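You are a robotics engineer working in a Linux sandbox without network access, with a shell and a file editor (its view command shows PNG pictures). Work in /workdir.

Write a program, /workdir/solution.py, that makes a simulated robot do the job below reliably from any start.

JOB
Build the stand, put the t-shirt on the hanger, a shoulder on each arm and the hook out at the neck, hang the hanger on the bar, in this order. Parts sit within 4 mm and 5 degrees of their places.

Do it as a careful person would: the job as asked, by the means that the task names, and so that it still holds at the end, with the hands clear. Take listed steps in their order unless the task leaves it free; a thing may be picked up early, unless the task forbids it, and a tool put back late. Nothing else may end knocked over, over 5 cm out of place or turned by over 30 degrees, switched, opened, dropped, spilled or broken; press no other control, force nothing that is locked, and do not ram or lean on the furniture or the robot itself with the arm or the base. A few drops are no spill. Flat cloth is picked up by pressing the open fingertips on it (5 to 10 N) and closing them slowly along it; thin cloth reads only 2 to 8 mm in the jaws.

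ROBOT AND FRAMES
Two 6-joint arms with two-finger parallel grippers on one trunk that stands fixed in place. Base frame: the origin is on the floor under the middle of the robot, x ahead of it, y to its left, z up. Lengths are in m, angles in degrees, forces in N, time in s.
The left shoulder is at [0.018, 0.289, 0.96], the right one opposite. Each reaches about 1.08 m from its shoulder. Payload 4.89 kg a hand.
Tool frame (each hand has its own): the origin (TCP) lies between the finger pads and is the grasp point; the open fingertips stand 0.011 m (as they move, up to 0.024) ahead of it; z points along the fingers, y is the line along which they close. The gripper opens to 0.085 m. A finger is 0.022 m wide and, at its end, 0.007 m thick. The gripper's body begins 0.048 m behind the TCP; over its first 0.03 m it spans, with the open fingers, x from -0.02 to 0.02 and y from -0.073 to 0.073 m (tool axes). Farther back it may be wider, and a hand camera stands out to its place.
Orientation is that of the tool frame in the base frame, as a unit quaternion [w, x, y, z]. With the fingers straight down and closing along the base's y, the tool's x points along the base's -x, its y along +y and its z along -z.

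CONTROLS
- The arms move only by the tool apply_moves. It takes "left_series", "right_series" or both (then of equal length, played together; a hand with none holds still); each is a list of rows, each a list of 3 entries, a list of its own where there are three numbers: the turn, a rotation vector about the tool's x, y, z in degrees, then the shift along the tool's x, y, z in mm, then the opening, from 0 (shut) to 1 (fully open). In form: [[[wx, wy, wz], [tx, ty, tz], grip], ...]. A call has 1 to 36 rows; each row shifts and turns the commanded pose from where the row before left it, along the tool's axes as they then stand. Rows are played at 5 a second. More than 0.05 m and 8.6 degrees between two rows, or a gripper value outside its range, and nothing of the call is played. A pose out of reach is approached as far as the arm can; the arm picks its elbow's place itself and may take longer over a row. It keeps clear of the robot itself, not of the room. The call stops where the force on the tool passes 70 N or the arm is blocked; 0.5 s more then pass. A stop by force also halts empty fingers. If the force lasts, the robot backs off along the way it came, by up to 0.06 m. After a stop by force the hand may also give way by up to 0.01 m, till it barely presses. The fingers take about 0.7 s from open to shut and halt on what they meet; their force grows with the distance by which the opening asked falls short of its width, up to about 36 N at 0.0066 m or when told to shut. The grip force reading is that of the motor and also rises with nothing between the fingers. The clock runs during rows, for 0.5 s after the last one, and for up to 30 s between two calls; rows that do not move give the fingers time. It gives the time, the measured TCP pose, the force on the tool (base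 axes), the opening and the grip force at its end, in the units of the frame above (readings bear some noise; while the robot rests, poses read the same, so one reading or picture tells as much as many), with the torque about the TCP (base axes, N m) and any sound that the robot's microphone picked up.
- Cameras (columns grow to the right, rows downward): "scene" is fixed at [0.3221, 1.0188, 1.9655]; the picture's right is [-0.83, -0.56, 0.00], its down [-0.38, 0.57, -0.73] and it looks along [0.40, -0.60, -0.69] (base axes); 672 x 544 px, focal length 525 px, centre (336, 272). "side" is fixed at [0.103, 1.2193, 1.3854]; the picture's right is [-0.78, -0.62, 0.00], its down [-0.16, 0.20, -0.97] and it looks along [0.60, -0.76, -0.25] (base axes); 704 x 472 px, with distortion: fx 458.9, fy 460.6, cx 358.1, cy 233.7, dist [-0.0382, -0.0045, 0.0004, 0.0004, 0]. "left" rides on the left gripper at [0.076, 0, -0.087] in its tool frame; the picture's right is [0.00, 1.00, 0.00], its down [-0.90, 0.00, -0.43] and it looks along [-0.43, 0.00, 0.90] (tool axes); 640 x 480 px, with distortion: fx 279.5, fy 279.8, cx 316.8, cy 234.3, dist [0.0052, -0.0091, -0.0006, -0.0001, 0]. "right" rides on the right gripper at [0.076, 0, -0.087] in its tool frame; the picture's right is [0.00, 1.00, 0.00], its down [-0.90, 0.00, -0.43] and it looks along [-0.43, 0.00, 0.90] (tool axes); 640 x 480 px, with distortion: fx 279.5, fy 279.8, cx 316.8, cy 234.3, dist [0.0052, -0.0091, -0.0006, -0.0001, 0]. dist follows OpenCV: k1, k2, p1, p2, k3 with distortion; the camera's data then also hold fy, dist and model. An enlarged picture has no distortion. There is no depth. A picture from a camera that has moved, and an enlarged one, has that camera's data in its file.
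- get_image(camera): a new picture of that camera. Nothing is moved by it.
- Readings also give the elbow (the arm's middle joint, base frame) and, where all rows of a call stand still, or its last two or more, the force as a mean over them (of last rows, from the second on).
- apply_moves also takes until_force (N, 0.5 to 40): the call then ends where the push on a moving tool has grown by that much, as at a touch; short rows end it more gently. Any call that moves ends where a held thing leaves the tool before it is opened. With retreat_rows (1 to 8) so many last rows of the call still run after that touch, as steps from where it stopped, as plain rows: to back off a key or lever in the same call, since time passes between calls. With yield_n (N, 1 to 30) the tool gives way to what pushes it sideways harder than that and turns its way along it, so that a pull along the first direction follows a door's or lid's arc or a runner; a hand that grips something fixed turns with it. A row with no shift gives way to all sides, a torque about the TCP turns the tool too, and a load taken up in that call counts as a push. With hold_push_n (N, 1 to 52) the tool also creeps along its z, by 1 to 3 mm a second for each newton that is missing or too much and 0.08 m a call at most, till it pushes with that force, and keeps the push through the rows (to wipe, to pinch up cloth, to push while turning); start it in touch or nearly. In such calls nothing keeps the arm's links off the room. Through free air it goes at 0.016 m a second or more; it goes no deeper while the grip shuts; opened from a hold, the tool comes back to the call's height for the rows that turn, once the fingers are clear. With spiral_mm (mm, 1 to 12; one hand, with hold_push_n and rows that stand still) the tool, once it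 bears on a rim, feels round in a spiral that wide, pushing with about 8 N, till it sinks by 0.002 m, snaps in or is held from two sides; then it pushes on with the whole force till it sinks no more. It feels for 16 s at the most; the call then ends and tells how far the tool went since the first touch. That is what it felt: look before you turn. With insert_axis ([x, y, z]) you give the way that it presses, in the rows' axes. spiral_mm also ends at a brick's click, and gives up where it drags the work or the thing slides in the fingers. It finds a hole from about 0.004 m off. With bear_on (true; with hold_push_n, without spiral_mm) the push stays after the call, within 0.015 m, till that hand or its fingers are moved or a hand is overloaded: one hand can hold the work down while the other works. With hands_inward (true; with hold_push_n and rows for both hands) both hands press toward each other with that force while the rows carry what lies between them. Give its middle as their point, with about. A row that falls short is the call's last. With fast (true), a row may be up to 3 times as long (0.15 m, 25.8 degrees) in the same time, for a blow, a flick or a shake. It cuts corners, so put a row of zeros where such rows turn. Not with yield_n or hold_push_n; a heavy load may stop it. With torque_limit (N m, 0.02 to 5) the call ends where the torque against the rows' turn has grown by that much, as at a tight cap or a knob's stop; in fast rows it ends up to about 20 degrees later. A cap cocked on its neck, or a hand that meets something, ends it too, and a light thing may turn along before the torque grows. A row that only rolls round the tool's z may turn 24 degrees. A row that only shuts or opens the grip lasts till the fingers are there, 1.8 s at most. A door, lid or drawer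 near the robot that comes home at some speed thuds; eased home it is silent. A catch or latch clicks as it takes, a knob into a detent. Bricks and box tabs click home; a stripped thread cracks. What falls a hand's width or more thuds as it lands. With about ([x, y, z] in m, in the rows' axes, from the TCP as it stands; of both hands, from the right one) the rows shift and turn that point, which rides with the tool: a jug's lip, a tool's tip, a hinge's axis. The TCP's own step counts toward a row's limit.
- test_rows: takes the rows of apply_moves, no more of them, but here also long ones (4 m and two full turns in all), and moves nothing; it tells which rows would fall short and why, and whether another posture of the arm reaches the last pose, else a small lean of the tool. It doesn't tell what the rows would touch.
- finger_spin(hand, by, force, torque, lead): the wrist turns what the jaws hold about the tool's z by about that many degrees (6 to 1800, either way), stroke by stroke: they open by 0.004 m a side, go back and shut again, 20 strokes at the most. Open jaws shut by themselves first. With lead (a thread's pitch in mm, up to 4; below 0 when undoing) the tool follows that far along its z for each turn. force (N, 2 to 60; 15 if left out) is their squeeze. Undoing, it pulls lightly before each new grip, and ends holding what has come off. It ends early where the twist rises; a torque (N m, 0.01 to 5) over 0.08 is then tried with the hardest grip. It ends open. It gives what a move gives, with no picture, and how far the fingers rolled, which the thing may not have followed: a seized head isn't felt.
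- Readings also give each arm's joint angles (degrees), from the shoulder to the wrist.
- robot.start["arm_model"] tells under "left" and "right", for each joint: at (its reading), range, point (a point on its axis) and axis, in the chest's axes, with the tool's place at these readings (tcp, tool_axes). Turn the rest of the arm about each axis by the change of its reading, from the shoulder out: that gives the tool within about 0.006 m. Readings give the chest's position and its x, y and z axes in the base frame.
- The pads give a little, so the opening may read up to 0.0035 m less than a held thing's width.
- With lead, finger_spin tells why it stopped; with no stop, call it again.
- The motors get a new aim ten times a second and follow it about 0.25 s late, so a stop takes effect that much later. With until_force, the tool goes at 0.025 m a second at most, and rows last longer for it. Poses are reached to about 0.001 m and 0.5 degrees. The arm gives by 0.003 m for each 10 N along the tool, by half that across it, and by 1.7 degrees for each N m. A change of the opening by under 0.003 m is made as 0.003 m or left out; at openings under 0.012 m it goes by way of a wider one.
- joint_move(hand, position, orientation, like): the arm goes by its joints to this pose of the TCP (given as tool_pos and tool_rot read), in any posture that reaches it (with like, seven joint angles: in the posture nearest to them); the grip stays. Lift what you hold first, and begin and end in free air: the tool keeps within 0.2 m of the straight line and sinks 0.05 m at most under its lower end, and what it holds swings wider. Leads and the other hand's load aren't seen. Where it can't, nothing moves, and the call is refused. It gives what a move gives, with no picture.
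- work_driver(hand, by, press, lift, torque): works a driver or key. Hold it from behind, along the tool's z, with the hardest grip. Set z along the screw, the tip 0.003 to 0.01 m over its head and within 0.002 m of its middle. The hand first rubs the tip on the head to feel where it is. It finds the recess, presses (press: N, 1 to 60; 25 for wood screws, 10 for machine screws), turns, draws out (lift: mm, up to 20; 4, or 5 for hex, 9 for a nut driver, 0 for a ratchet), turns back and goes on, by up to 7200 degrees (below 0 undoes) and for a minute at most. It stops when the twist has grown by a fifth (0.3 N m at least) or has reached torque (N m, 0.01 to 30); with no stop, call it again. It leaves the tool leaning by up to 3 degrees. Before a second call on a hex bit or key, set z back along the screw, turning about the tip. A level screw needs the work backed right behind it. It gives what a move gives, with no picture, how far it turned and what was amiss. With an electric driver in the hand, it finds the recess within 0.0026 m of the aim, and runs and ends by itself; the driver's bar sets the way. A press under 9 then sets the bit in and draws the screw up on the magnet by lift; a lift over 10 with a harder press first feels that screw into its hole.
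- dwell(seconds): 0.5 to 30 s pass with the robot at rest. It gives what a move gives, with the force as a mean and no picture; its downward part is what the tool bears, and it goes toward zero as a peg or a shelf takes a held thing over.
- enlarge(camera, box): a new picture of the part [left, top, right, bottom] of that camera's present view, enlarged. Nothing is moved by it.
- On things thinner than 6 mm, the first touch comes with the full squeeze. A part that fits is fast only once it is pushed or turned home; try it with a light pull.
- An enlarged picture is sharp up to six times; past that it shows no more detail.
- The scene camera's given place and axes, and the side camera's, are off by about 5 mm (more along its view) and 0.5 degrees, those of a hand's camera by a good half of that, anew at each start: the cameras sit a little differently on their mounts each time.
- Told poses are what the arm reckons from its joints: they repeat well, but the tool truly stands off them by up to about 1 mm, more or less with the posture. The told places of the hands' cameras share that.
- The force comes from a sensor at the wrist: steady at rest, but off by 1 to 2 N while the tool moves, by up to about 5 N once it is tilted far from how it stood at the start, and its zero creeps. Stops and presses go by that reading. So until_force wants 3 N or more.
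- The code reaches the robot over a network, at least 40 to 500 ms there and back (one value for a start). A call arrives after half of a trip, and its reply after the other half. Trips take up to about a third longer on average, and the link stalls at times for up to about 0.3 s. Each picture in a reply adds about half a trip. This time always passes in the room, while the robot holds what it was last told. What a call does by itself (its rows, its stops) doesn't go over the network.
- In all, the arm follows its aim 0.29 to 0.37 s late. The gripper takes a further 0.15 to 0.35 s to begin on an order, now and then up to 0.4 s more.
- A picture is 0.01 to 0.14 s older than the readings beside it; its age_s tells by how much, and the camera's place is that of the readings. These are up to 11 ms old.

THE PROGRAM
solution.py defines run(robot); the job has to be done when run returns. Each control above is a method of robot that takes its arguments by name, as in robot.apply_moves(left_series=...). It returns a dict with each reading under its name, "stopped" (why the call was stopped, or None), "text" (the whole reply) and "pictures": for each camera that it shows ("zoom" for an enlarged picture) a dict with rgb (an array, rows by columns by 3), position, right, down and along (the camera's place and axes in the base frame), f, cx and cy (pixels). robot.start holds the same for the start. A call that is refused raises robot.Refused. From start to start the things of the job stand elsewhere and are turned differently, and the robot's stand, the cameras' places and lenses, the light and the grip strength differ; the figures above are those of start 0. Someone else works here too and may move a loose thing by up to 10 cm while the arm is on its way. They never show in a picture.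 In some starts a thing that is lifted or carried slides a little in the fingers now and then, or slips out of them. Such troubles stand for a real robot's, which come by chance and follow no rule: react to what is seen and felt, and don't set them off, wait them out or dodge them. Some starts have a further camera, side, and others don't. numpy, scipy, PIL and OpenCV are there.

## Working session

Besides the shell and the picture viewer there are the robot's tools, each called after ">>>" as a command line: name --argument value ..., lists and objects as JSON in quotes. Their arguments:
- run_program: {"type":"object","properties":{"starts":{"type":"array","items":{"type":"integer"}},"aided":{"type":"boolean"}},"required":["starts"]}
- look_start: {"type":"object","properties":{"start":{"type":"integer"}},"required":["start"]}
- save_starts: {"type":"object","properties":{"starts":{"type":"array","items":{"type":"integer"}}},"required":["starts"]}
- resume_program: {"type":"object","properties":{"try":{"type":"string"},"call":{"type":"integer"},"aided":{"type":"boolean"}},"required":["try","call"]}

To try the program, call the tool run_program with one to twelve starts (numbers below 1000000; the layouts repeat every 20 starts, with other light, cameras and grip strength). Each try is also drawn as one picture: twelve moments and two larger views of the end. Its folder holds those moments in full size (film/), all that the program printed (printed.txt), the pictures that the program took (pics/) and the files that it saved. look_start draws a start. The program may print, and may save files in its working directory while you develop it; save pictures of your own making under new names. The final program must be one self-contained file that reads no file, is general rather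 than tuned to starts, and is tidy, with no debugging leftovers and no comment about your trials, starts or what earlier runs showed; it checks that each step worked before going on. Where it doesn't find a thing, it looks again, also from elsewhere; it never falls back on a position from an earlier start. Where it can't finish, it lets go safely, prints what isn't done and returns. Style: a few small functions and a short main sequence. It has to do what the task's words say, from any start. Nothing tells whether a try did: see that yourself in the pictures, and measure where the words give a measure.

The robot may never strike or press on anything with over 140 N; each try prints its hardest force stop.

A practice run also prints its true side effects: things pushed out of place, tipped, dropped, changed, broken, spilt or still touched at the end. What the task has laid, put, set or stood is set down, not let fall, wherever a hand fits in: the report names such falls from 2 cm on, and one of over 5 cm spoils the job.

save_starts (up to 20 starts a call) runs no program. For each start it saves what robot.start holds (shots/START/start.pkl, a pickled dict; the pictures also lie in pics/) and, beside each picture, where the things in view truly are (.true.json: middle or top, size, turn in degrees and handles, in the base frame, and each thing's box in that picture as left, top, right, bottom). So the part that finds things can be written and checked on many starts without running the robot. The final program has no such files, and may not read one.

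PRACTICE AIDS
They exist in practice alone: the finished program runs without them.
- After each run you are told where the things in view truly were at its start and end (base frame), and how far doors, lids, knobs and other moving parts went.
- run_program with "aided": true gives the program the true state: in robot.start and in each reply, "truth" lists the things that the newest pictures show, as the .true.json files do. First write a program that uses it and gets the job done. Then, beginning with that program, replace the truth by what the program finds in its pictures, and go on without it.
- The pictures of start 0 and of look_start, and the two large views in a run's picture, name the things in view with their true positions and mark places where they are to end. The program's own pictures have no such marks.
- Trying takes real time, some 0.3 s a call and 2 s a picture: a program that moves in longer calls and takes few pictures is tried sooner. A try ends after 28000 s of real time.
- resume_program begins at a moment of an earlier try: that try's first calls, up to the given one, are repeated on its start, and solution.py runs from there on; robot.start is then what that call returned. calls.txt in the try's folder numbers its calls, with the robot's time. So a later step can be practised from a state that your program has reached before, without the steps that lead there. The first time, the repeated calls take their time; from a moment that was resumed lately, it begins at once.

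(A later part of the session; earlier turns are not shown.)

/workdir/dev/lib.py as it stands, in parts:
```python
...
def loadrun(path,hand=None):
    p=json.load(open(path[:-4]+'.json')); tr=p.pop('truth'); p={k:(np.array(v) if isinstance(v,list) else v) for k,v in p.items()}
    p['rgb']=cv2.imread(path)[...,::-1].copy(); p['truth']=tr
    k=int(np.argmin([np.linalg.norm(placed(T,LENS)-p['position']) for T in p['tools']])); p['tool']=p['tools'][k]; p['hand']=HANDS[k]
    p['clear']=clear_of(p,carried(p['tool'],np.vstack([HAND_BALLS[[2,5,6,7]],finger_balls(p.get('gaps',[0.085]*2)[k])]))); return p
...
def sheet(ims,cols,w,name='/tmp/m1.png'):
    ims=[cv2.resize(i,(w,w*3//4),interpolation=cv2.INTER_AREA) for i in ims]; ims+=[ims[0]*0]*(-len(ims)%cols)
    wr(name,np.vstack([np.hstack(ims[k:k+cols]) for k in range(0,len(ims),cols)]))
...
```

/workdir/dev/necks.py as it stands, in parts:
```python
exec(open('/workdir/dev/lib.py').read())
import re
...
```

```bash
cd /workdir; for n in 200 214 217 204 206 209 213 207; do echo "== $n"; grep -v "thud\|cal " runs/029_start$n/log.txt | cut -c11- | sed 's/ sl \[.*\]//; s/TL \[[^]]*\]//' | cut -c1-215; done
```

```text
== 200
t=0.0] {'dip': 0, 'pitch': 0} 
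t=113.8] sleeve err [-1,-0,-1] 
t=138.2] neck err [-1,2,5] [1.04 0.84 1.17] (-89,50,-5) (-89,51,-5) (-89,51,-5)
t=140.3] c gaps 0.002 0.0227 F [-0.8  2.   3.4] neckR [6,-0,57] 
t=144.6] d gaps 0.002 0.0017 F [-0.3  2.6  2.9] neckR [-29,-2,10] 
t=155.2] !! the collar slipped; trying again 
t=158.2]    stop stopped in row 12 (left hand): the held thing left the tool; the commanded pose is now the measured one [] 
t=158.2] !! the sleeve slipped; trying again 
t=177.3] !! the shirt is not in sight; trying again 
t=197.3] !! the shirt is not in sight; trying again 
t=218.1] !! the shirt is not in sight; trying again 
t=239.4] !! the shirt is not in sight; trying again 
t=257.6] !! the shirt is not in sight; trying again 
t=278.4] !! GAVE UP Failed('the shirt is not in sight') 
== 214
t=0.0] {'last': 0.053, 'dip': 70} 
t=130.9] sleeve err [-0,2,-1] 
t=156.2] neck err [3,1,8] [1.11 0.66 1.2 ] (-94,47,-8) (-98,48,-8) (-99,46,-8)
t=158.6] c gaps 0.0015 0.0229 F [1.  0.3 1.8] neckR [9,-1,67] 
t=163.3] d gaps 0.0015 0.0 F [1.3 0.7 2.2] neckR [-32,25,39] 
t=167.1] !! the right hand missed the collar; trying again 
t=172.9] neck err [0,1,9] [1.06 0.79 1.21] (-91,44,-9) (-95,44,-9) (-95,44,-9)
t=175.2] rc gaps 0.0015 0.0224 F [0.8 0.  1.9] neckR [10,-2,56] 
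t=179.4] rd gaps 0.0015 0.0 F [1.  0.  2.5] neckR [-28,20,38] 
t=183.2] !! the right hand missed the collar; trying again 
t=188.8] neck err [0,0,10] [1.05 0.51 0.62] (-90,39,-10) (-97,39,-10) (-96,39,-10)
t=191.2] rrc gaps 0.0015 0.0231 F [1.3 0.  2.1] neckR [7,8,65] 
t=195.2] rrd gaps 0.0015 0.0 F [1.1 0.5 2. ] neckR [-31,38,30] 
t=198.9] !! the right hand missed the collar; trying again 
t=204.9] neck err [2,5,10] [ 1.04  1.11 -0.04] (-94,39,-10) (-99,39,-10) (-97,39,-10)
t=207.3] rrrc gaps 0.0015 0.0229 F [1.4 0.  1.7] neckR [11,0,62] 
t=211.4] rrrd gaps 0.0015 0.0 F [1.5 0.1 2. ] neckR [-25,27,39] 
t=215.4] !! the right hand missed the collar; trying again 
t=221.1] neck err [2,-0,10] [1.06 0.46 0.62] (-94,40,-10) (-100,41,-10) (-100,40,-10)
t=223.4] rrrrc gaps 0.0015 0.0229 F [ 1.4 -0.5  2. ] neckR [11,2,55] 
t=227.4] rrrrd gaps 0.0015 0.0 F [1.8 0.3 2.4] neckR [-22,22,42] 
t=231.4] !! the right hand missed the collar; trying again 
t=237.2] neck err [3,1,10] [1.05 0.37 0.79] (-91,39,-10) (-101,41,-10) (-99,40,-10)
t=239.6] rrrrrc gaps 0.0015 0.0231 F [1.3 0.5 1.7] neckR [11,7,62] 
t=243.5] rrrrrd gaps 0.0015 0.0 F [1.6 0.7 2. ] neckR [-26,38,33] 
t=247.3] !! the right hand missed the collar; trying again 
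t=253.3] neck err [-1,0,10] [0.96 0.73 0.9 ] (-97,40,-10) (-102,40,-10) (-102,40,-10)
t=255.7] rrrrrrc gaps 0.0015 0.0229 F [ 1.3 -0.1  1.7] neckR [10,4,64] 
t=259.7] rrrrrrd gaps 0.0015 0.0 F [1.4 0.5 1.9] neckR [-25,33,40] 
t=263.6] !! the right hand missed the collar; trying again 
t=269.6] neck err [-2,1,11] [0.89 0.75 0.71] (-97,40,-11) (-102,40,-11) (-100,40,-11)
t=271.9] rrrrrrrc gaps 0.0015 0.0229 F [ 1.3 -0.2  1.6] neckR [11,-2,58] 
t=275.9] rrrrrrrd gaps 0.0015 0.0 F [1.5 0.3 1.8] neckR [-20,21,41] 
t=279.8] !! GAVE UP Failed('the right hand missed the collar') 
== 217
t=0.0] {'dip': 70, 'last': 0.07} 
t=32.6]    stop stopped in row 1 (left hand): the force on the tool passed its limit at 520 N (the readings are from after the [] 
t=140.8] sleeve err [-0,0,-0] 
t=168.1] neck err [-1,2,2] [1.02 1.12 1.28] (-69,58,-3) (-67,57,-3) (-67,57,-2)
t=171.2] c gaps 0.002 0.0232 F [-1.7 -0.5  0.5] neckR [3,-1,46] 
t=176.0] d gaps 0.002 0.0015 F [-1.8 -0.1  1.3] neckR [-26,-0,10] 
t=207.4] pick left hanger 1.00 err [1,-1,1] y-75 t90 gap 0.0064 #3:85
t=232.5] e gaps 0.0064 0.0015 F [-1.7 -0.9  1.5] neckR [-23,2,23] tcp [-145,28,-134] FL [ 0.8573 -0.2002 -0.3391]  hanger [0,1,-0] tilt 91 dyaw 1 neckH [-162,28,-107] lean 6
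t=236.3] g gaps 0.0064 0.0015 F [-2.9 -0.3  1.9] neckR [-20,4,27] tcp [61,35,-124] FL [ 0.8548  0.0958 -1.1619]  hanger [1,1,0] tilt 91 dyaw -0 neckH [30,35,-109] 
t=239.8] i gaps 0.0069 0.0024 F [-12.3  19.9  -1.2] neckR [-20,15,27] tcp [150,21,-151] FL [ 15.414    1.427  -16.4317]  hanger [4,-1,0] tilt 89 dyaw -6 neckH [115,20,-144] 
t=245.2] l gaps 0.0071 0.0015 F [-0.4  1.7 -1.4] neckR [-10,24,17] tcp [177,24,-39] FL [ 3.3096  0.319  -0.8688]  hanger [4,-1,-0] tilt 87 dyaw -5 neckH [149,22,-53] 
t=248.9] p gaps 0.0069 0.0015 F [-2.3 -1.   0.7] neckR [-11,8,27] tcp [70,29,-25] FL [-0.0699 -0.6007  0.3525]  hanger [3,-1,0] tilt 88 dyaw -4 neckH [40,25,-22] 
t=253.2] k gaps 0.0069 0.0015 F [ 0.3 -0.4  0.5] neckR [-13,5,34] tcp [66,22,-29] FL [-6.6905  2.2792 -5.1704]  hanger [1,-2,-0] tilt 86 dyaw -13 neckH [29,19,-30] 
t=259.8] m gaps 0.0069 0.0168 F [-1.7 -0.2  1.2] neckR [52,-61,129] tcp [139,64,-12] FL [-1.74   -1.3751 -2.0327]  hanger [3,-3,-1] tilt 68 dyaw -5 neckH [59,-41,-87] 
t=265.1] q gaps 0.0071 0.0168 F [-1.7 -0.4  0.4] neckR [118,-38,223] tcp [-107,-5,105] FL [ 1.7849 -2.9273 -1.6568]  hanger [3,-3,-2] tilt 46 dyaw -5 neckH [61,-42,-84] 
t=283.0] z0 gaps 0.0853 0.0048 F [ 0.   0.6 -3.4] neckR [67,10,100] tcp [-30,-0,49] FL [ 3.3618  0.8178 -3.1999]  hanger [-1,-0,0] tilt 4 dyaw 0 neckH [34,9,-53] -3.5
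t=283.0] off 0.026 true 0.034 edge -0.234 
t=293.3] y0 gaps 0.0024 0.0048 F [-0.8 -0.1 -2.1] neckR [67,6,85] tcp [-30,-0,49] FL [ 0.8097  0.1801 -3.447 ]  hanger [0,-1,-1] tilt 4 dyaw 0 neckH [21,5,-47] 
t=299.6] z1 gaps 0.0853 0.0048 F [ 0.   0.  -2.7] neckR [69,5,82] tcp [-30,-0,50] FL [ 2.261   0.2113 -3.4617]  hanger [-1,0,0] tilt 4 dyaw 0 neckH [16,5,-47] -0.6
t=299.6] off 0.013 true 0.016 edge -0.230 
== 204
t=0.0] {'dip': 70} 
t=122.7] sleeve err [0,0,-1] 
t=149.1] neck err [-3,-1,-4] [1.09 0.53 0.95] (-105,65,3) (-103,64,4) (-103,64,4)
t=151.7] c gaps 0.002 0.0235 F [2.2 2.9 1. ] neckR [-3,-0,48] 
t=156.3] d gaps 0.002 0.002 F [1.2 1.8 0.7] neckR [-34,-2,14] 
t=186.8] pick left hanger 1.00 err [0,1,1] y-68 t90 gap 0.0073 #3:83
t=211.7] e gaps 0.0067 0.0015 F [0.8 2.  0. ] neckR [-23,5,36] tcp [-144,29,-133] FL [ 1.0107 -0.5054  0.6504]  hanger [-1,-4,-2] tilt 88 dyaw 2 neckH [-165,21,-96] lean 22
t=215.3] g gaps 0.0067 0.0015 F [0.4 1.8 0.2] neckR [-10,16,30] tcp [60,36,-125] FL [ 0.1566 -0.4992 -0.162 ]  hanger [0,-4,-2] tilt 89 dyaw 1 neckH [37,25,-100] 
t=218.6] i gaps 0.0065 0.0015 F [0.5 2.5 0. ] neckR [-22,11,33] tcp [162,26,-160] FL [-0.4272 -1.1974  0.8208]  hanger [0,-8,-1] tilt 81 dyaw 2 neckH [121,24,-160] 
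t=223.6] !! the hanger did not go into the neck; trying again 
t=225.4] re gaps 0.0065 0.0015 F [ 0.5  2.1 -0.3] neckR [-23,3,33] tcp [-142,20,-136] FL [ 0.6617 -1.0953  0.6874]  hanger [-0,-8,-0] tilt 83 dyaw 1 neckH [-163,13,-102] 
t=229.0] rg gaps 0.0065 0.0015 F [-0.1  2.3 -0.8] neckR [-23,2,34] tcp [60,37,-125] FL [ 0.8713 -0.5031  0.6386]  hanger [1,-7,-1] tilt 83 dyaw 1 neckH [22,35,-111] 
t=232.4] ri gaps 0.0065 0.0015 F [-0.7  3.   0. ] neckR [-22,9,35] tcp [164,27,-159] FL [ 0.2891 -1.0007  0.745 ]  hanger [0,-8,-1] tilt 83 dyaw 1 neckH [122,23,-161] 
t=237.6] !! the hanger did not go into the neck; trying again 
t=239.3] rre gaps 0.0065 0.0015 F [ 0.6  2.3 -0.2] neckR [-22,-0,33] tcp [-146,36,-130] FL [ 0.5887 -0.3024  1.4464]  hanger [-0,-7,-1] tilt 83 dyaw 1 neckH [-169,29,-98] 
t=243.0] rrg gaps 0.0065 0.0015 F [ 0.2  1.7 -0.2] neckR [-22,-2,34] tcp [61,36,-124] FL [-0.3339 -0.5018  0.5447]  hanger [-0,-7,-1] tilt 83 dyaw 1 neckH [22,32,-113] 
t=246.2] rri gaps 0.0065 0.0015 F [-0.5  3.2 -0.2] neckR [-22,9,34] tcp [162,27,-160] FL [ 0.3781 -1.6997  1.4656]  hanger [-0,-7,-1] tilt 83 dyaw 1 neckH [120,23,-162] 
t=251.2] !! GAVE UP Failed('the hanger did not go into the neck') 
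== 206
t=0.0] {'dip': 45} 
t=95.2] sleeve err [2,0,-1] 
t=119.0] neck err [3,-1,-3] [0.87 1.13 1.14] (-85,57,3) (-85,56,3) (-86,56,3)
t=121.1] c gaps 0.002 0.0228 F [-1.3 -1.4 -0.2] neckR [-4,-0,43] 
t=125.2] d gaps 0.002 0.0017 F [-0.6 -1.1  0.3] neckR [-34,1,5] 
t=152.5] pick left hanger 1.00 err [2,1,1] y-90 t90 gap 0.0068 #3:85
t=170.1] e gaps 0.0065 0.0017 F [ 0.4 -0.8 -0.8] neckR [-24,1,27] tcp [-145,28,-133] FL [ 0.2776  0.0001 -0.0544]  hanger [-0,-2,-2] tilt 90 dyaw 1 neckH [-165,26,-104] lean 16
t=173.2] g gaps 0.0068 0.0017 F [-0.5 -1.1 -0.2] neckR [-21,7,26] tcp [60,37,-124] FL [ 0.9719 -0.6954 -0.2488]  hanger [-0,-2,-2] tilt 89 dyaw 1 neckH [30,38,-106] 
t=175.9] i gaps 0.0065 0.0017 F [-0.2  0.5 -0.6] neckR [-23,12,25] tcp [163,25,-159] FL [ 0.5308 -0.9023  0.0646]  hanger [-0,-6,-0] tilt 82 dyaw 2 neckH [128,27,-157] 
t=180.4] !! the hanger did not go into the neck; trying again 
t=182.0] re gaps 0.0065 0.0017 F [ 0.4 -0.9 -0.3] neckR [-23,2,27] tcp [-142,21,-136] FL [ 0.5289 -0.1977 -0.2473]  hanger [-0,-6,-1] tilt 82 dyaw 2 neckH [-161,18,-107] 
t=185.1] rg gaps 0.0065 0.0017 F [ 0.  -0.9 -1.1] neckR [-24,-1,27] tcp [60,37,-125] FL [ 0.2176 -0.3007  0.0475]  hanger [0,-6,-1] tilt 82 dyaw 2 neckH [25,38,-115] 
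t=187.8] ri gaps 0.0065 0.0017 F [-0.3 -0.3  0. ] neckR [-23,8,27] tcp [162,27,-160] FL [ 0.5633 -0.2996  0.1514]  hanger [-0,-6,-0] tilt 82 dyaw 2 neckH [125,28,-161] 
t=192.3] !! the hanger did not go into the neck; trying again 
t=193.9] rre gaps 0.0065 0.0017 F [ 0.2 -0.8 -0.1] neckR [-24,-2,27] tcp [-148,35,-129] FL [ 0.4156 -0.2993  0.2787]  hanger [-1,-6,-1] tilt 83 dyaw 1 neckH [-171,33,-101] 
t=197.0] rrg gaps 0.0065 0.0017 F [-0.2 -1.2 -0.9] neckR [-21,-5,28] tcp [61,36,-125] FL [ 0.4606 -0.3009  0.1931]  hanger [-1,-6,-1] tilt 83 dyaw 1 neckH [25,35,-119] 
t=199.8] rri gaps 0.0065 0.0017 F [-0.2 -0.2 -0.2] neckR [-22,7,29] tcp [162,28,-159] FL [0.452  0.1016 0.4953]  hanger [-0,-5,-0] tilt 83 dyaw 2 neckH [125,27,-161] 
t=204.3] !! GAVE UP Failed('the hanger did not go into the neck') 
== 209
t=0.0] {'pitch': 32} 
t=31.9]    stop stopped in row 3 (left hand): the held thing left the tool; the commanded pose is now the measured one [] 
t=125.9] sleeve err [1,1,-1] 
t=153.6] neck err [-0,2,3] [1.09 1.06 1.19] (-74,59,-3) (-73,59,-3) (-74,58,-3)
t=156.6] c gaps 0.0015 0.0232 F [-3.2 -1.8 -0.6] neckR [4,-0,46] 
t=161.4] d gaps 0.0015 0.0015 F [-3.1 -1.5 -0.7] neckR [-29,0,8] 
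t=190.8] pick left hanger 1.00 err [1,2,1] y-105 t90 gap 0.0064 #3:80
t=207.5] e gaps 0.0064 0.0015 F [-1.9  2.6  0.2] neckR [-23,2,23] tcp [-145,28,-132] FL [ 0.5631 -0.1009  0.2296]  hanger [0,-4,-1] tilt 88 dyaw -1 neckH [-162,28,-104] lean 14
t=211.3] g gaps 0.0064 0.0015 F [-2.9  3.5  0.3] neckR [-19,6,23] tcp [60,34,-125] FL [ 1.168  -0.0965  0.08  ]  hanger [1,-4,-1] tilt 88 dyaw 0 neckH [33,35,-110] 
t=214.6] i gaps 0.0064 0.0015 F [-1.5  0.6 -0.2] neckR [-23,5,24] tcp [163,27,-160] FL [ 0.0911 -0.4001  0.2857]  hanger [0,-5,-0] tilt 87 dyaw -0 neckH [130,30,-164] 
t=219.8] !! the hanger did not go into the neck; trying again 
t=221.5] re gaps 0.0064 0.0015 F [-2.   2.   0.4] neckR [-23,1,23] tcp [-142,22,-135] FL [ 0.5906 -0.4011 -0.5747]  hanger [0,-5,-1] tilt 87 dyaw -1 neckH [-160,22,-108] 
t=225.4] rg gaps 0.0064 0.0015 F [-2.8  2.8  0.6] neckR [-21,3,24] tcp [62,34,-126] FL [ 1.1295 -0.8923  0.3132]  hanger [1,-4,-0] tilt 87 dyaw -0 neckH [32,36,-113] 
t=228.9] ri gaps 0.0064 0.0015 F [-1.6  0.8  0.3] neckR [-22,6,24] tcp [162,27,-161] FL [ 0.2143 -1.1014  0.032 ]  hanger [1,-5,-1] tilt 87 dyaw -1 neckH [129,29,-163] 
t=234.0] !! the hanger did not go into the neck; trying again 
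t=235.8] rre gaps 0.0064 0.0015 F [-1.8  2.7  0.2] neckR [-21,3,24] tcp [-146,37,-130] FL [ 0.9528 -0.3045  0.3599]  hanger [0,-5,-0] tilt 87 dyaw -1 neckH [-163,35,-102] 
t=239.6] rrg gaps 0.0064 0.0015 F [-2.9  3.2  0.4] neckR [-21,3,24] tcp [59,35,-125] FL [ 0.4803 -0.1994 -0.1397]  hanger [1,-5,-1] tilt 87 dyaw -1 neckH [30,37,-112] 
t=243.0] rri gaps 0.0064 0.0015 F [-1.4  0.8 -0.2] neckR [-21,6,24] tcp [163,27,-160] FL [ 0.5021 -0.6009  0.2583]  hanger [-0,-5,-0] tilt 87 dyaw -1 neckH [130,29,-162] 
t=248.2] !! GAVE UP Failed('the hanger did not go into the neck') 
== 213
t=0.0] {'last': 0.053} 
t=121.7] sleeve err [1,1,-1] 
t=147.9] neck err [3,-1,-1] [0.48 1.13 0.86] (-101,68,1) (-102,67,1) (-102,67,1)
t=150.4] c gaps 0.002 0.0228 F [-0.9  0.8  0.9] neckR [-1,-0,42] 
t=155.1] d gaps 0.002 0.0017 F [-0.8  1.1  1.6] neckR [-34,0,3] 
t=186.0] pick left hanger 1.00 err [1,0,1] y-78 t90 gap 0.0071 #3:85
t=210.6] e gaps 0.0068 0.0017 F [-0.4  1.3 -1.3] neckR [-25,6,28] tcp [-146,29,-132] FL [ 0.3462 -0.2004 -0.7211]  hanger [-1,-3,-1] tilt 89 dyaw 2 neckH [-162,27,-98] lean 16
t=214.2] g gaps 0.0068 0.0017 F [-0.4  0.9 -1.1] neckR [-16,13,25] tcp [59,36,-125] FL [ 1.5286 -0.7943  0.568 ]  hanger [-1,-3,-1] tilt 89 dyaw 2 neckH [35,33,-103] 
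t=217.3] i gaps 0.0068 0.0017 F [-1.3  0.6 -0.7] neckR [-23,14,26] tcp [162,26,-161] FL [-0.2529 -0.1022 -0.3249]  hanger [-0,-7,-1] tilt 81 dyaw 3 neckH [125,28,-156] 
t=222.3] !! the hanger did not go into the neck; trying again 
t=224.0] re gaps 0.0068 0.0017 F [-0.4  0.6 -0.5] neckR [-25,4,28] tcp [-141,19,-137] FL [ 0.6306 -0.6964  0.0854]  hanger [1,-7,-1] tilt 82 dyaw 3 neckH [-160,17,-104] 
t=227.6] rg gaps 0.0068 0.0017 F [-0.6  0.7 -1. ] neckR [-26,3,26] tcp [60,37,-125] FL [ 1.0198 -0.999  -0.4148]  hanger [-0,-7,-1] tilt 83 dyaw 2 neckH [26,42,-111] 
t=230.8] ri gaps 0.0068 0.0017 F [-0.7  0.3 -0.2] neckR [-20,14,26] tcp [161,28,-159] FL [ 0.8684 -0.5928 -0.2728]  hanger [-0,-7,-1] tilt 83 dyaw 3 neckH [126,28,-154] 
t=235.8] !! the hanger did not go into the neck; trying again 
t=237.5] rre gaps 0.0068 0.0017 F [-0.2  0.6 -0.6] neckR [-21,7,29] tcp [-147,36,-130] FL [-0.4074  0.2998 -0.533 ]  hanger [0,-6,-1] tilt 83 dyaw 3 neckH [-162,30,-98] 
t=241.1] rrg gaps 0.0068 0.0017 F [-0.8  0.9 -0.8] neckR [-24,5,30] tcp [61,36,-125] FL [ 0.6512 -1.2     0.2755]  hanger [0,-6,-1] tilt 83 dyaw 2 neckH [26,36,-109] 
t=244.2] rri gaps 0.0068 0.0017 F [-1.2  0.7 -0.1] neckR [-19,16,26] tcp [162,27,-159] FL [ 0.9845 -1.3003  0.0017]  hanger [-1,-6,-0] tilt 83 dyaw 3 neckH [127,26,-151] 
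t=249.1] !! GAVE UP Failed('the hanger did not go into the neck') 
== 207
t=0.0] {} 
t=39.4]    stop stopped in row 3 (left hand): the held thing left the tool; the commanded pose is now the measured one [] 
t=124.1] sleeve err [1,-1,-1] 
t=148.4] neck err [4,-1,-3] [1.03 0.91 1.04] (-96,57,3) (-98,56,3) (-98,56,3)
t=150.7] c gaps 0.0022 0.023 F [-1.7 -1.1 -0.1] neckR [-3,-0,41] 
t=154.9] d gaps 0.0022 0.0014 F [-1.9 -1.2  0. ] neckR [-33,-1,5] 
t=183.2] pick left hanger 1.00 err [-1,0,1] y-88 t90 gap 0.0068 #3:81
t=199.5] e gaps 0.0065 0.0014 F [ 0.7 -0.7 -0.5] neckR [-23,-1,27] tcp [-143,27,-133] FL [ 0.0071 -0.2982  0.6716]  hanger [0,-3,0] tilt 87 dyaw -1 neckH [-165,25,-104] lean 12
t=202.8] g gaps 0.0065 0.0014 F [ 0.7 -1.2 -0.7] neckR [-12,5,28] tcp [59,36,-125] FL [ 0.0775 -0.3998  0.1848]  hanger [0,-4,0] tilt 87 dyaw -2 neckH [32,28,-112] 
t=205.6] i gaps 0.0065 0.0014 F [-0.5  0.1  0.1] neckR [-20,13,25] tcp [163,26,-161] FL [ 0.0678 -0.6984  0.4095]  hanger [1,-4,-0] tilt 86 dyaw -2 neckH [128,26,-156] 
t=210.2] !! the hanger did not go into the neck; trying again 
t=211.9] re gaps 0.0061 0.0014 F [ 0.3 -0.5 -0.6] neckR [-12,5,26] tcp [-140,20,-137] FL [ 0.4483 -0.0986  0.222 ]  hanger [1,-3,-0] tilt 86 dyaw -1 neckH [-153,10,-112] 
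t=215.1] rg gaps 0.0061 0.0014 F [ 0.8 -1.  -0.9] neckR [-17,8,26] tcp [59,37,-125] FL [ 0.3903 -0.3016  0.1634]  hanger [1,-3,-0] tilt 87 dyaw -2 neckH [32,35,-108] 
t=218.0] ri gaps 0.0061 0.0014 F [-0.6  0.1 -0.6] neckR [-19,14,25] tcp [163,26,-160] FL [-0.0621 -0.5986  0.3575]  hanger [2,-4,0] tilt 86 dyaw -2 neckH [129,26,-154] 
t=222.6] !! the hanger did not go into the neck; trying again 
t=224.2] rre gaps 0.0061 0.0014 F [ 0.5 -0.6 -0.3] neckR [-13,3,27] tcp [-148,37,-130] FL [ 0.1753 -0.4003 -0.1379]  hanger [1,-3,0] tilt 86 dyaw -2 neckH [-162,26,-105] 
t=227.5] rrg gaps 0.0061 0.0014 F [ 0.6 -1.1 -0.4] neckR [-17,6,28] tcp [61,36,-124] FL [ 0.0762 -0.2993  0.186 ]  hanger [1,-4,1] tilt 86 dyaw -2 neckH [32,32,-108] 
t=230.4] rri gaps 0.0061 0.0014 F [-0.4  0.2 -0.7] neckR [-15,13,27] tcp [162,26,-160] FL [ 0.0162 -0.6997  0.5386]  hanger [1,-3,1] tilt 86 dyaw -2 neckH [129,21,-155] 
t=235.0] !! GAVE UP Failed('the hanger did not go into the neck') 
```

```bash
cd /workdir && tail -qn1 runs/029_*/log.txt | cut -c1-20; for n in 201 228 215 219; do echo "== $n"; grep -v "thud\|cal " runs/029_start$n/log.txt | cut -c11- | sed 's/ sl \[.*\]//; s/TL \[[^]]*\]//' | cut -c1-215; done; grep -B2 -A2 "520 N" runs/029_start217/log.txt | cut -c1-200
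```

```text
[12:51:38 t=278.4] !
[13:28:20 t=275.3] o
[13:23:59 t=251.2] !
[13:17:49 t=204.3] !
[13:22:36 t=235.0] !
[13:22:11 t=248.2] !
[13:18:29 t=249.1] !
[13:20:06 t=279.8] !
[13:22:28 t=246.9] o
[13:29:36 t=299.6] o
[13:25:14 t=251.2] o
[13:25:36 t=265.4] o
== 201
t=0.0] {} 
t=118.1] sleeve err [1,0,-1] 
t=144.1] neck err [-0,-2,-4] [1.21 1.01 0.68] (-92,75,5) (-90,73,4) (-91,74,4)
t=146.5] c gaps 0.002 0.0232 F [-1.3 -0.3  2. ] neckR [-6,0,47] 
t=151.1] d gaps 0.002 0.0016 F [-1.6 -0.2  1.9] neckR [-35,2,7] 
t=180.5] pick left hanger 1.00 err [-0,2,1] y-97 t90 gap 0.0068 #3:82
t=197.5] e gaps 0.0064 0.0016 F [-0.4  0.5  0.8] neckR [-23,3,31] tcp [-145,27,-132] FL [ 0.1487 -0.7993 -0.4889]  hanger [0,-4,-1] tilt 89 dyaw 1 neckH [-164,21,-100] lean 12
t=201.0] g gaps 0.0064 0.0016 F [-0.6  0.7  0.1] neckR [-22,8,34] tcp [60,38,-124] FL [ 0.8537 -0.1919 -1.1638]  hanger [0,-3,-1] tilt 89 dyaw 0 neckH [24,34,-104] 
t=204.2] i gaps 0.0068 0.002 F [-8.8 18.1 -2.1] neckR [-21,28,31] tcp [155,18,-151] FL [ 14.2173   1.0872 -14.9876]  hanger [3,-4,-0] tilt 89 dyaw -5 neckH [111,17,-133] 
t=209.3] l gaps 0.0072 0.0016 F [-0.2  2.7 -0.3] neckR [-9,36,17] tcp [176,24,-39] FL [ 3.4447 -0.4665 -1.3624]  hanger [4,-4,-1] tilt 87 dyaw -5 neckH [136,21,-49] 
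t=212.7] p gaps 0.0072 0.0016 F [-1.1 -0.5  0.7] neckR [-1,8,30] tcp [60,29,-25] FL [ 0.1542 -0.9966 -0.7092]  hanger [2,-4,-2] tilt 88 dyaw -4 neckH [32,16,-22] 
t=216.3] k gaps 0.0072 0.0016 F [-0.1  0.2 -0.1] neckR [-6,2,39] tcp [61,27,-28] FL [-1.1145 -0.9607 -2.3054]  hanger [4,-4,-0] tilt 83 dyaw -7 neckH [24,15,-32] 
t=222.2] m gaps 0.0072 0.0168 F [-0.4  0.7  0.3] neckR [48,-59,112] tcp [129,64,-13] FL [ 1.242  -0.5707 -1.3159]  hanger [3,-4,-1] tilt 69 dyaw -3 neckH [62,-30,-85] 
t=227.3] q gaps 0.0072 0.0168 F [-0.8 -0.6  1.1] neckR [114,-29,226] tcp [-108,-4,103] FL [ 1.5218 -2.3065 -0.5139]  hanger [3,-4,-0] tilt 48 dyaw -2 neckH [66,-32,-81] 
t=244.5] z0 gaps 0.0852 0.0048 F [-1.3 -0.1 -0.7] neckR [62,11,108] tcp [-33,-1,49] FL [ 1.9363 -0.0282 -2.3622]  hanger [-1,-1,3] tilt 4 dyaw 0 neckH [44,9,-49] -1.8
t=244.5] off 0.032 true 0.044 edge -0.230 
t=254.1] y0 gaps 0.0024 0.0048 F [-1.2 -0.4  0.4] neckR [64,6,90] tcp [-33,-1,49] FL [ 1.0668  0.9803 -5.1392]  hanger [-1,-2,2] tilt 3 dyaw 0 neckH [26,4,-43] 
t=259.8] z1 gaps 0.0852 0.0048 F [-0.7 -0.5  0. ] neckR [65,6,87] tcp [-34,-1,50] FL [ 1.6069  0.0455 -2.0774]  hanger [-2,-1,2] tilt 4 dyaw 0 neckH [22,4,-44] -0.9
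t=259.8] off 0.016 true 0.022 edge -0.230 
t=269.1] y1 gaps 0.0024 0.0048 F [-1.6 -0.5  0.4] neckR [68,5,81] tcp [-34,-1,50] FL [ 1.2386  1.5045 -5.269 ]  hanger [-3,-2,3] tilt 3 dyaw 0 neckH [14,3,-44] 
t=275.3] z2 gaps 0.0852 0.0048 F [-1.  -0.4  0. ] neckR [70,6,79] tcp [-33,-1,51] FL [ 1.6656 -0.6521 -2.1773]  hanger [-3,-2,3] tilt 3 dyaw 0 neckH [12,4,-45] -0.0
t=275.3] off 0.010 true 0.012 edge -0.214 
== 228
t=0.0] {'pitch': 0} 
t=118.9] sleeve err [0,3,-1] 
t=144.3] neck err [-1,2,5] [0.95 0.99 1.3 ] (-70,54,-5) (-69,53,-5) (-69,53,-5)
t=147.0] c gaps 0.0015 0.0228 F [-4.5  4.8 -3.9] neckR [6,-0,46] 
t=151.5] d gaps 0.0015 0.0021 F [-4.8  5.  -3.3] neckR [-28,0,11] 
t=180.9] pick left hanger 1.00 err [0,2,1] y-93 t90 gap 0.0063 #3:82
t=197.5] e gaps 0.0063 0.0015 F [-1.9  4.1 -4.2] neckR [-24,3,27] tcp [-144,29,-133] FL [ 0.1782 -0.8002  0.0888]  hanger [1,-0,-1] tilt 91 dyaw -1 neckH [-162,27,-102] lean 8
t=201.0] g gaps 0.0063 0.0015 F [-2.3  5.  -3.3] neckR [-23,5,30] tcp [60,35,-125] FL [ 0.7269 -0.8988 -1.1506]  hanger [1,-0,-0] tilt 91 dyaw -1 neckH [26,35,-109] 
t=204.3] i gaps 0.0063 0.0015 F [-8.1 15.  -5. ] neckR [-21,19,32] tcp [156,24,-155] FL [ 8.3836 -0.4537 -8.8612]  hanger [2,-0,1] tilt 90 dyaw -3 neckH [114,21,-146] 
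t=209.8] !! the collar does not follow: None; trying again 
t=214.6] l gaps 0.0069 0.0012 F [-1.8  1.9  0.7] neckR [-13,23,21] tcp [171,20,-30] FL [ 0.5854 -1.201  -0.1578]  hanger [3,-1,-1] tilt 89 dyaw -5 neckH [142,17,-47] 
t=217.9] p gaps 0.0063 0.0012 F [-3.1  2.2 -3.6] neckR [-12,9,32] tcp [60,28,-25] FL [-0.0456 -1.2013 -0.8513]  hanger [2,-1,-0] tilt 89 dyaw -3 neckH [25,25,-22] 
t=221.4] k gaps 0.0063 0.0012 F [-0.8  0.2 -0.2] neckR [-14,4,37] tcp [61,25,-26] FL [-2.0642 -1.2319  1.2929]  hanger [2,-2,-0] tilt 91 dyaw -4 neckH [21,21,-30] 
t=227.2] m gaps 0.0063 0.0171 F [-3.   4.3 -4.2] neckR [48,-59,127] tcp [129,65,-13] FL [-0.1726 -2.6029 -0.4951]  hanger [2,-2,0] tilt 89 dyaw -3 neckH [49,-36,-86] 
t=232.2] q gaps 0.0063 0.0171 F [-4.9  3.8 -2.9] neckR [123,-36,209] tcp [-109,-3,103] FL [-0.9608 -1.0775 -1.6661]  hanger [1,-2,0] tilt 47 dyaw -7 neckH [46,-38,-84] 
t=249.6] z0 gaps 0.0849 0.0048 F [-3.   2.   0.4] neckR [73,11,94] tcp [-30,-1,52] FL [-0.9051  0.2258 -1.4525]  hanger [1,-0,3] tilt 3 dyaw -3 neckH [29,9,-52] -3.2
t=249.6] off 0.023 true 0.029 edge -0.228 
t=259.7] y0 gaps 0.0024 0.0048 F [-3.6  2.  -0.6] neckR [77,5,72] tcp [-30,-1,52] FL [-0.6637 -0.8483 -2.7713]  hanger [1,-1,2] tilt 3 dyaw -2 neckH [8,4,-47] 
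t=265.4] z1 gaps 0.0849 0.0048 F [-3.2  2.1 -0.4] neckR [76,6,69] tcp [-31,-1,52] FL [-0.6249 -0.6479 -0.8484]  hanger [-3,-1,2] tilt 3 dyaw -2 neckH [1,5,-45] -2.0
t=265.4] off 0.003 true 0.001 edge -0.224 
== 215
t=0.0] {'dip': 0, 'pitch': 0, 'tug': 0.035} 
t=74.4]    stop stopped in row 3 (right hand): the held thing left the tool; the commanded pose is now the measured one [] 
t=116.2] sleeve err [1,-2,-1] 
t=141.3] neck err [3,0,1] [1.02 1.13 1.36] (-60,59,-1) (-60,59,-1) (-60,59,-1)
t=143.9] c gaps 0.0021 0.0229 F [-0.5  0.7  3.8] neckR [0,-2,42] 
t=148.0] d gaps 0.0021 0.0016 F [-0.8  1.3  4.4] neckR [-29,0,6] 
t=175.6] pick left hanger 1.00 err [1,-3,1] y-82 t90 gap 0.0065 #3:76
t=191.3] e gaps 0.0065 0.0016 F [-0.9  0.7  1.4] neckR [-22,2,21] tcp [-144,29,-133] FL [-0.0584 -0.4988  0.5365]  hanger [-1,0,0] tilt 90 dyaw 1 neckH [-160,29,-107] lean 0
t=194.4] g gaps 0.0065 0.0016 F [-0.8  1.1  1.5] neckR [-23,3,23] tcp [60,35,-124] FL [ 0.2402 -0.8003 -0.5116]  hanger [-2,-0,-0] tilt 90 dyaw 1 neckH [30,39,-112] 
t=197.1] i gaps 0.0068 0.0029 F [-10.6  22.9  -0.1] neckR [-20,20,24] tcp [151,20,-150] FL [ 16.0983   1.7491 -17.1536]  hanger [3,0,-0] tilt 91 dyaw -5 neckH [116,21,-137] 
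t=201.8] l gaps 0.0073 0.0016 F [0.8 3.3 2.9] neckR [-12,24,16] tcp [178,27,-40] FL [ 3.3486  0.0388 -0.7718]  hanger [3,-1,0] tilt 88 dyaw -5 neckH [151,26,-54] 
t=204.7] p gaps 0.0068 0.0016 F [-0.7 -0.3  3. ] neckR [-11,9,25] tcp [60,27,-25] FL [-1.4128 -0.6972  0.2407]  hanger [2,-0,-0] tilt 89 dyaw -4 neckH [32,26,-21] 
t=208.0] k gaps 0.0068 0.0016 F [-0.7  0.8  1.8] neckR [-10,8,25] tcp [62,29,-29] FL [-1.3113 -1.1013 -0.2401]  hanger [2,-1,-1] tilt 89 dyaw -5 neckH [33,26,-25] 
t=212.0] m gaps 0.0068 0.0169 F [-0.5  0.8  2. ] neckR [60,-38,74] tcp [130,63,-13] FL [-0.7195 -0.8074  0.02  ]  hanger [3,-1,-1] tilt 89 dyaw -4 neckH [98,-23,-57] 
t=216.5] q gaps 0.0068 0.0169 F [-0.1  0.6  3.5] neckR [86,-21,253] tcp [-108,-3,103] FL [ 1.9817 -0.9963 -1.4388]  hanger [4,-0,-2] tilt 49 dyaw -3 neckH [99,-23,-66] 
t=232.1] z0 gaps 0.0848 0.0047 F [0.4 0.8 2.6] neckR [47,4,132] tcp [-29,-1,51] FL [ 2.5854  1.4438 -0.0382]  hanger [1,-0,2] tilt 5 dyaw 0 neckH [71,4,-46] -4.7
t=232.1] off 0.023 true 0.071 edge -0.202 
t=242.3] y0 gaps 0.0031 0.0047 F [-0.4  0.7  3.2] neckR [66,8,94] tcp [-29,-1,51] FL [ 3.6034  1.496  -2.4161]  hanger [1,-1,2] tilt 4 dyaw 1 neckH [29,8,-48] 
t=246.9] z1 gaps 0.0848 0.0047 F [0.3 0.2 2.7] neckR [62,4,89] tcp [-30,-1,51] FL [ 2.2183  1.0877 -0.077 ]  hanger [1,-1,1] tilt 4 dyaw 1 neckH [27,4,-42] 0.6
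t=246.9] off 0.014 true 0.027 edge -0.232 
== 219
t=0.0] {'dip': 45, 'pitch': 32} 
t=119.2] sleeve err [-1,-1,-1] 
t=143.6] neck err [3,1,-3] [0.56 1.07 0.61] (-87,62,3) (-88,62,3) (-89,62,3)
t=145.7] c gaps 0.0019 0.0224 F [ 3.   0.7 -3.6] neckR [-1,-2,42] 
t=149.7] d gaps 0.0019 0.0019 F [ 3.1  0.5 -3.9] neckR [-35,-0,5] 
t=176.5] pick left hanger 1.00 err [1,0,1] y-86 t90 gap 0.0067 #3:80
t=192.4] e gaps 0.0065 0.0019 F [-0.1 -0.2 -1.9] neckR [-24,5,33] tcp [-144,28,-132] FL [-0.2132 -0.0009  0.6742]  hanger [0,-2,-1] tilt 88 dyaw 1 neckH [-163,22,-97] lean 12
t=195.5] g gaps 0.0065 0.0019 F [ 0.2  0.  -2.1] neckR [-23,8,37] tcp [60,36,-125] FL [0.1295 0.1012 0.0548]  hanger [1,-2,-1] tilt 89 dyaw 1 neckH [21,31,-104] 
t=198.2] i gaps 0.0067 0.0019 F [-5.6 17.5 -4.2] neckR [-22,30,34] tcp [154,19,-152] FL [ 12.1895   1.3637 -13.1265]  hanger [3,-5,-0] tilt 86 dyaw -4 neckH [107,16,-132] 
t=202.9] l gaps 0.0067 0.0016 F [ 3.3  2.8 -1.9] neckR [-9,36,18] tcp [174,24,-38] FL [ 2.5948 -0.074  -0.8072]  hanger [3,-4,-0] tilt 85 dyaw -4 neckH [135,21,-49] 
t=205.8] p gaps 0.0067 0.0016 F [ 2.   0.2 -3. ] neckR [-2,6,30] tcp [60,29,-25] FL [-0.4744 -0.5046  0.6483]  hanger [4,-5,-0] tilt 85 dyaw -4 neckH [32,17,-24] 
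t=209.4] k gaps 0.0067 0.0016 F [ 0.   0.1 -0.5] neckR [-13,7,40] tcp [61,26,-25] FL [-4.8164 -0.4211  3.0863]  hanger [3,-3,-1] tilt 69 dyaw -2 neckH [19,20,-26] 
t=215.5] m gaps 0.0067 0.0167 F [ 0.9 -0.2 -1.2] neckR [18,-39,125] tcp [131,64,-14] FL [-3.0093 -2.5787  0.7645]  hanger [4,-4,-1] tilt 56 dyaw -2 neckH [35,-9,-69] 
t=220.3] q gaps 0.0067 0.0167 F [ 3.8  0.3 -3.3] neckR [108,1,203] tcp [-109,-3,104] FL [ 0.618   0.5648 -1.7404]  hanger [3,-4,-1] tilt 46 dyaw -1 neckH [46,-0,-66] 
t=236.5] z0 gaps 0.0848 0.0049 F [ 3.4  0.4 -4.3] neckR [68,12,103] tcp [-32,-0,49] FL [0.6348 2.0636 0.372 ]  hanger [1,-2,1] tilt 5 dyaw 3 neckH [37,11,-54] -2.4
t=236.5] off 0.028 true 0.037 edge -0.210 
t=246.1] y0 gaps 0.0024 0.0049 F [ 2.9  0.4 -3.8] neckR [74,7,71] tcp [-32,-0,49] FL [ 1.9444 -0.4288 -0.0736]  hanger [1,-2,1] tilt 5 dyaw 2 neckH [5,6,-47] 
t=251.2] z1 gaps 0.0853 0.0049 F [ 3.5  0.6 -3.8] neckR [76,5,69] tcp [-31,-0,49] FL [0.1641 1.8205 0.3858]  hanger [0,-1,1] tilt 5 dyaw 2 neckH [1,3,-48] -1.1
t=251.2] off 0.001 true 0.001 edge -0.218 
[12:32:00 t=3.1] cal 3.7,-4.1,0.6 #2:80
[12:32:16 t=25.4]    stop None ['heard: thud'] 
[12:32:22 t=32.6]    stop stopped in row 1 (left hand): the force on the tool passed its limit at 520 N (the readings are from after the [] 
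[12:32:33 t=48.2]    stop None ['heard: thud, thud'] 
[12:33:02 t=60.0]    stop None ['heard: thud, thud'] 
```

```bash
cd /workdir && cat > /tmp/w.py <<'E'
exec(open('/workdir/dev/lib.py').read())
ims=[]
for n in (204,206,209,213,207,201,228,215,217,219):
    for m in 'eg':
        p=loadrun(f'/workdir/runs/029_start{n}/{m}_right.png'); H=p['tools'][0]@np.array(p['held'])
        im=(255*np.clip(p['rgb']/200.,0,1)**0.55).astype(np.uint8)[::-1,::-1][90:390,120:520].copy()
        cv2.putText(im,f'{n} {m}',(2,16),0,0.6,(255,255,0),1); ims.append(im)
sheet(ims,4,400)
E
python3 /tmp/w.py
```

```text
(no output)
```

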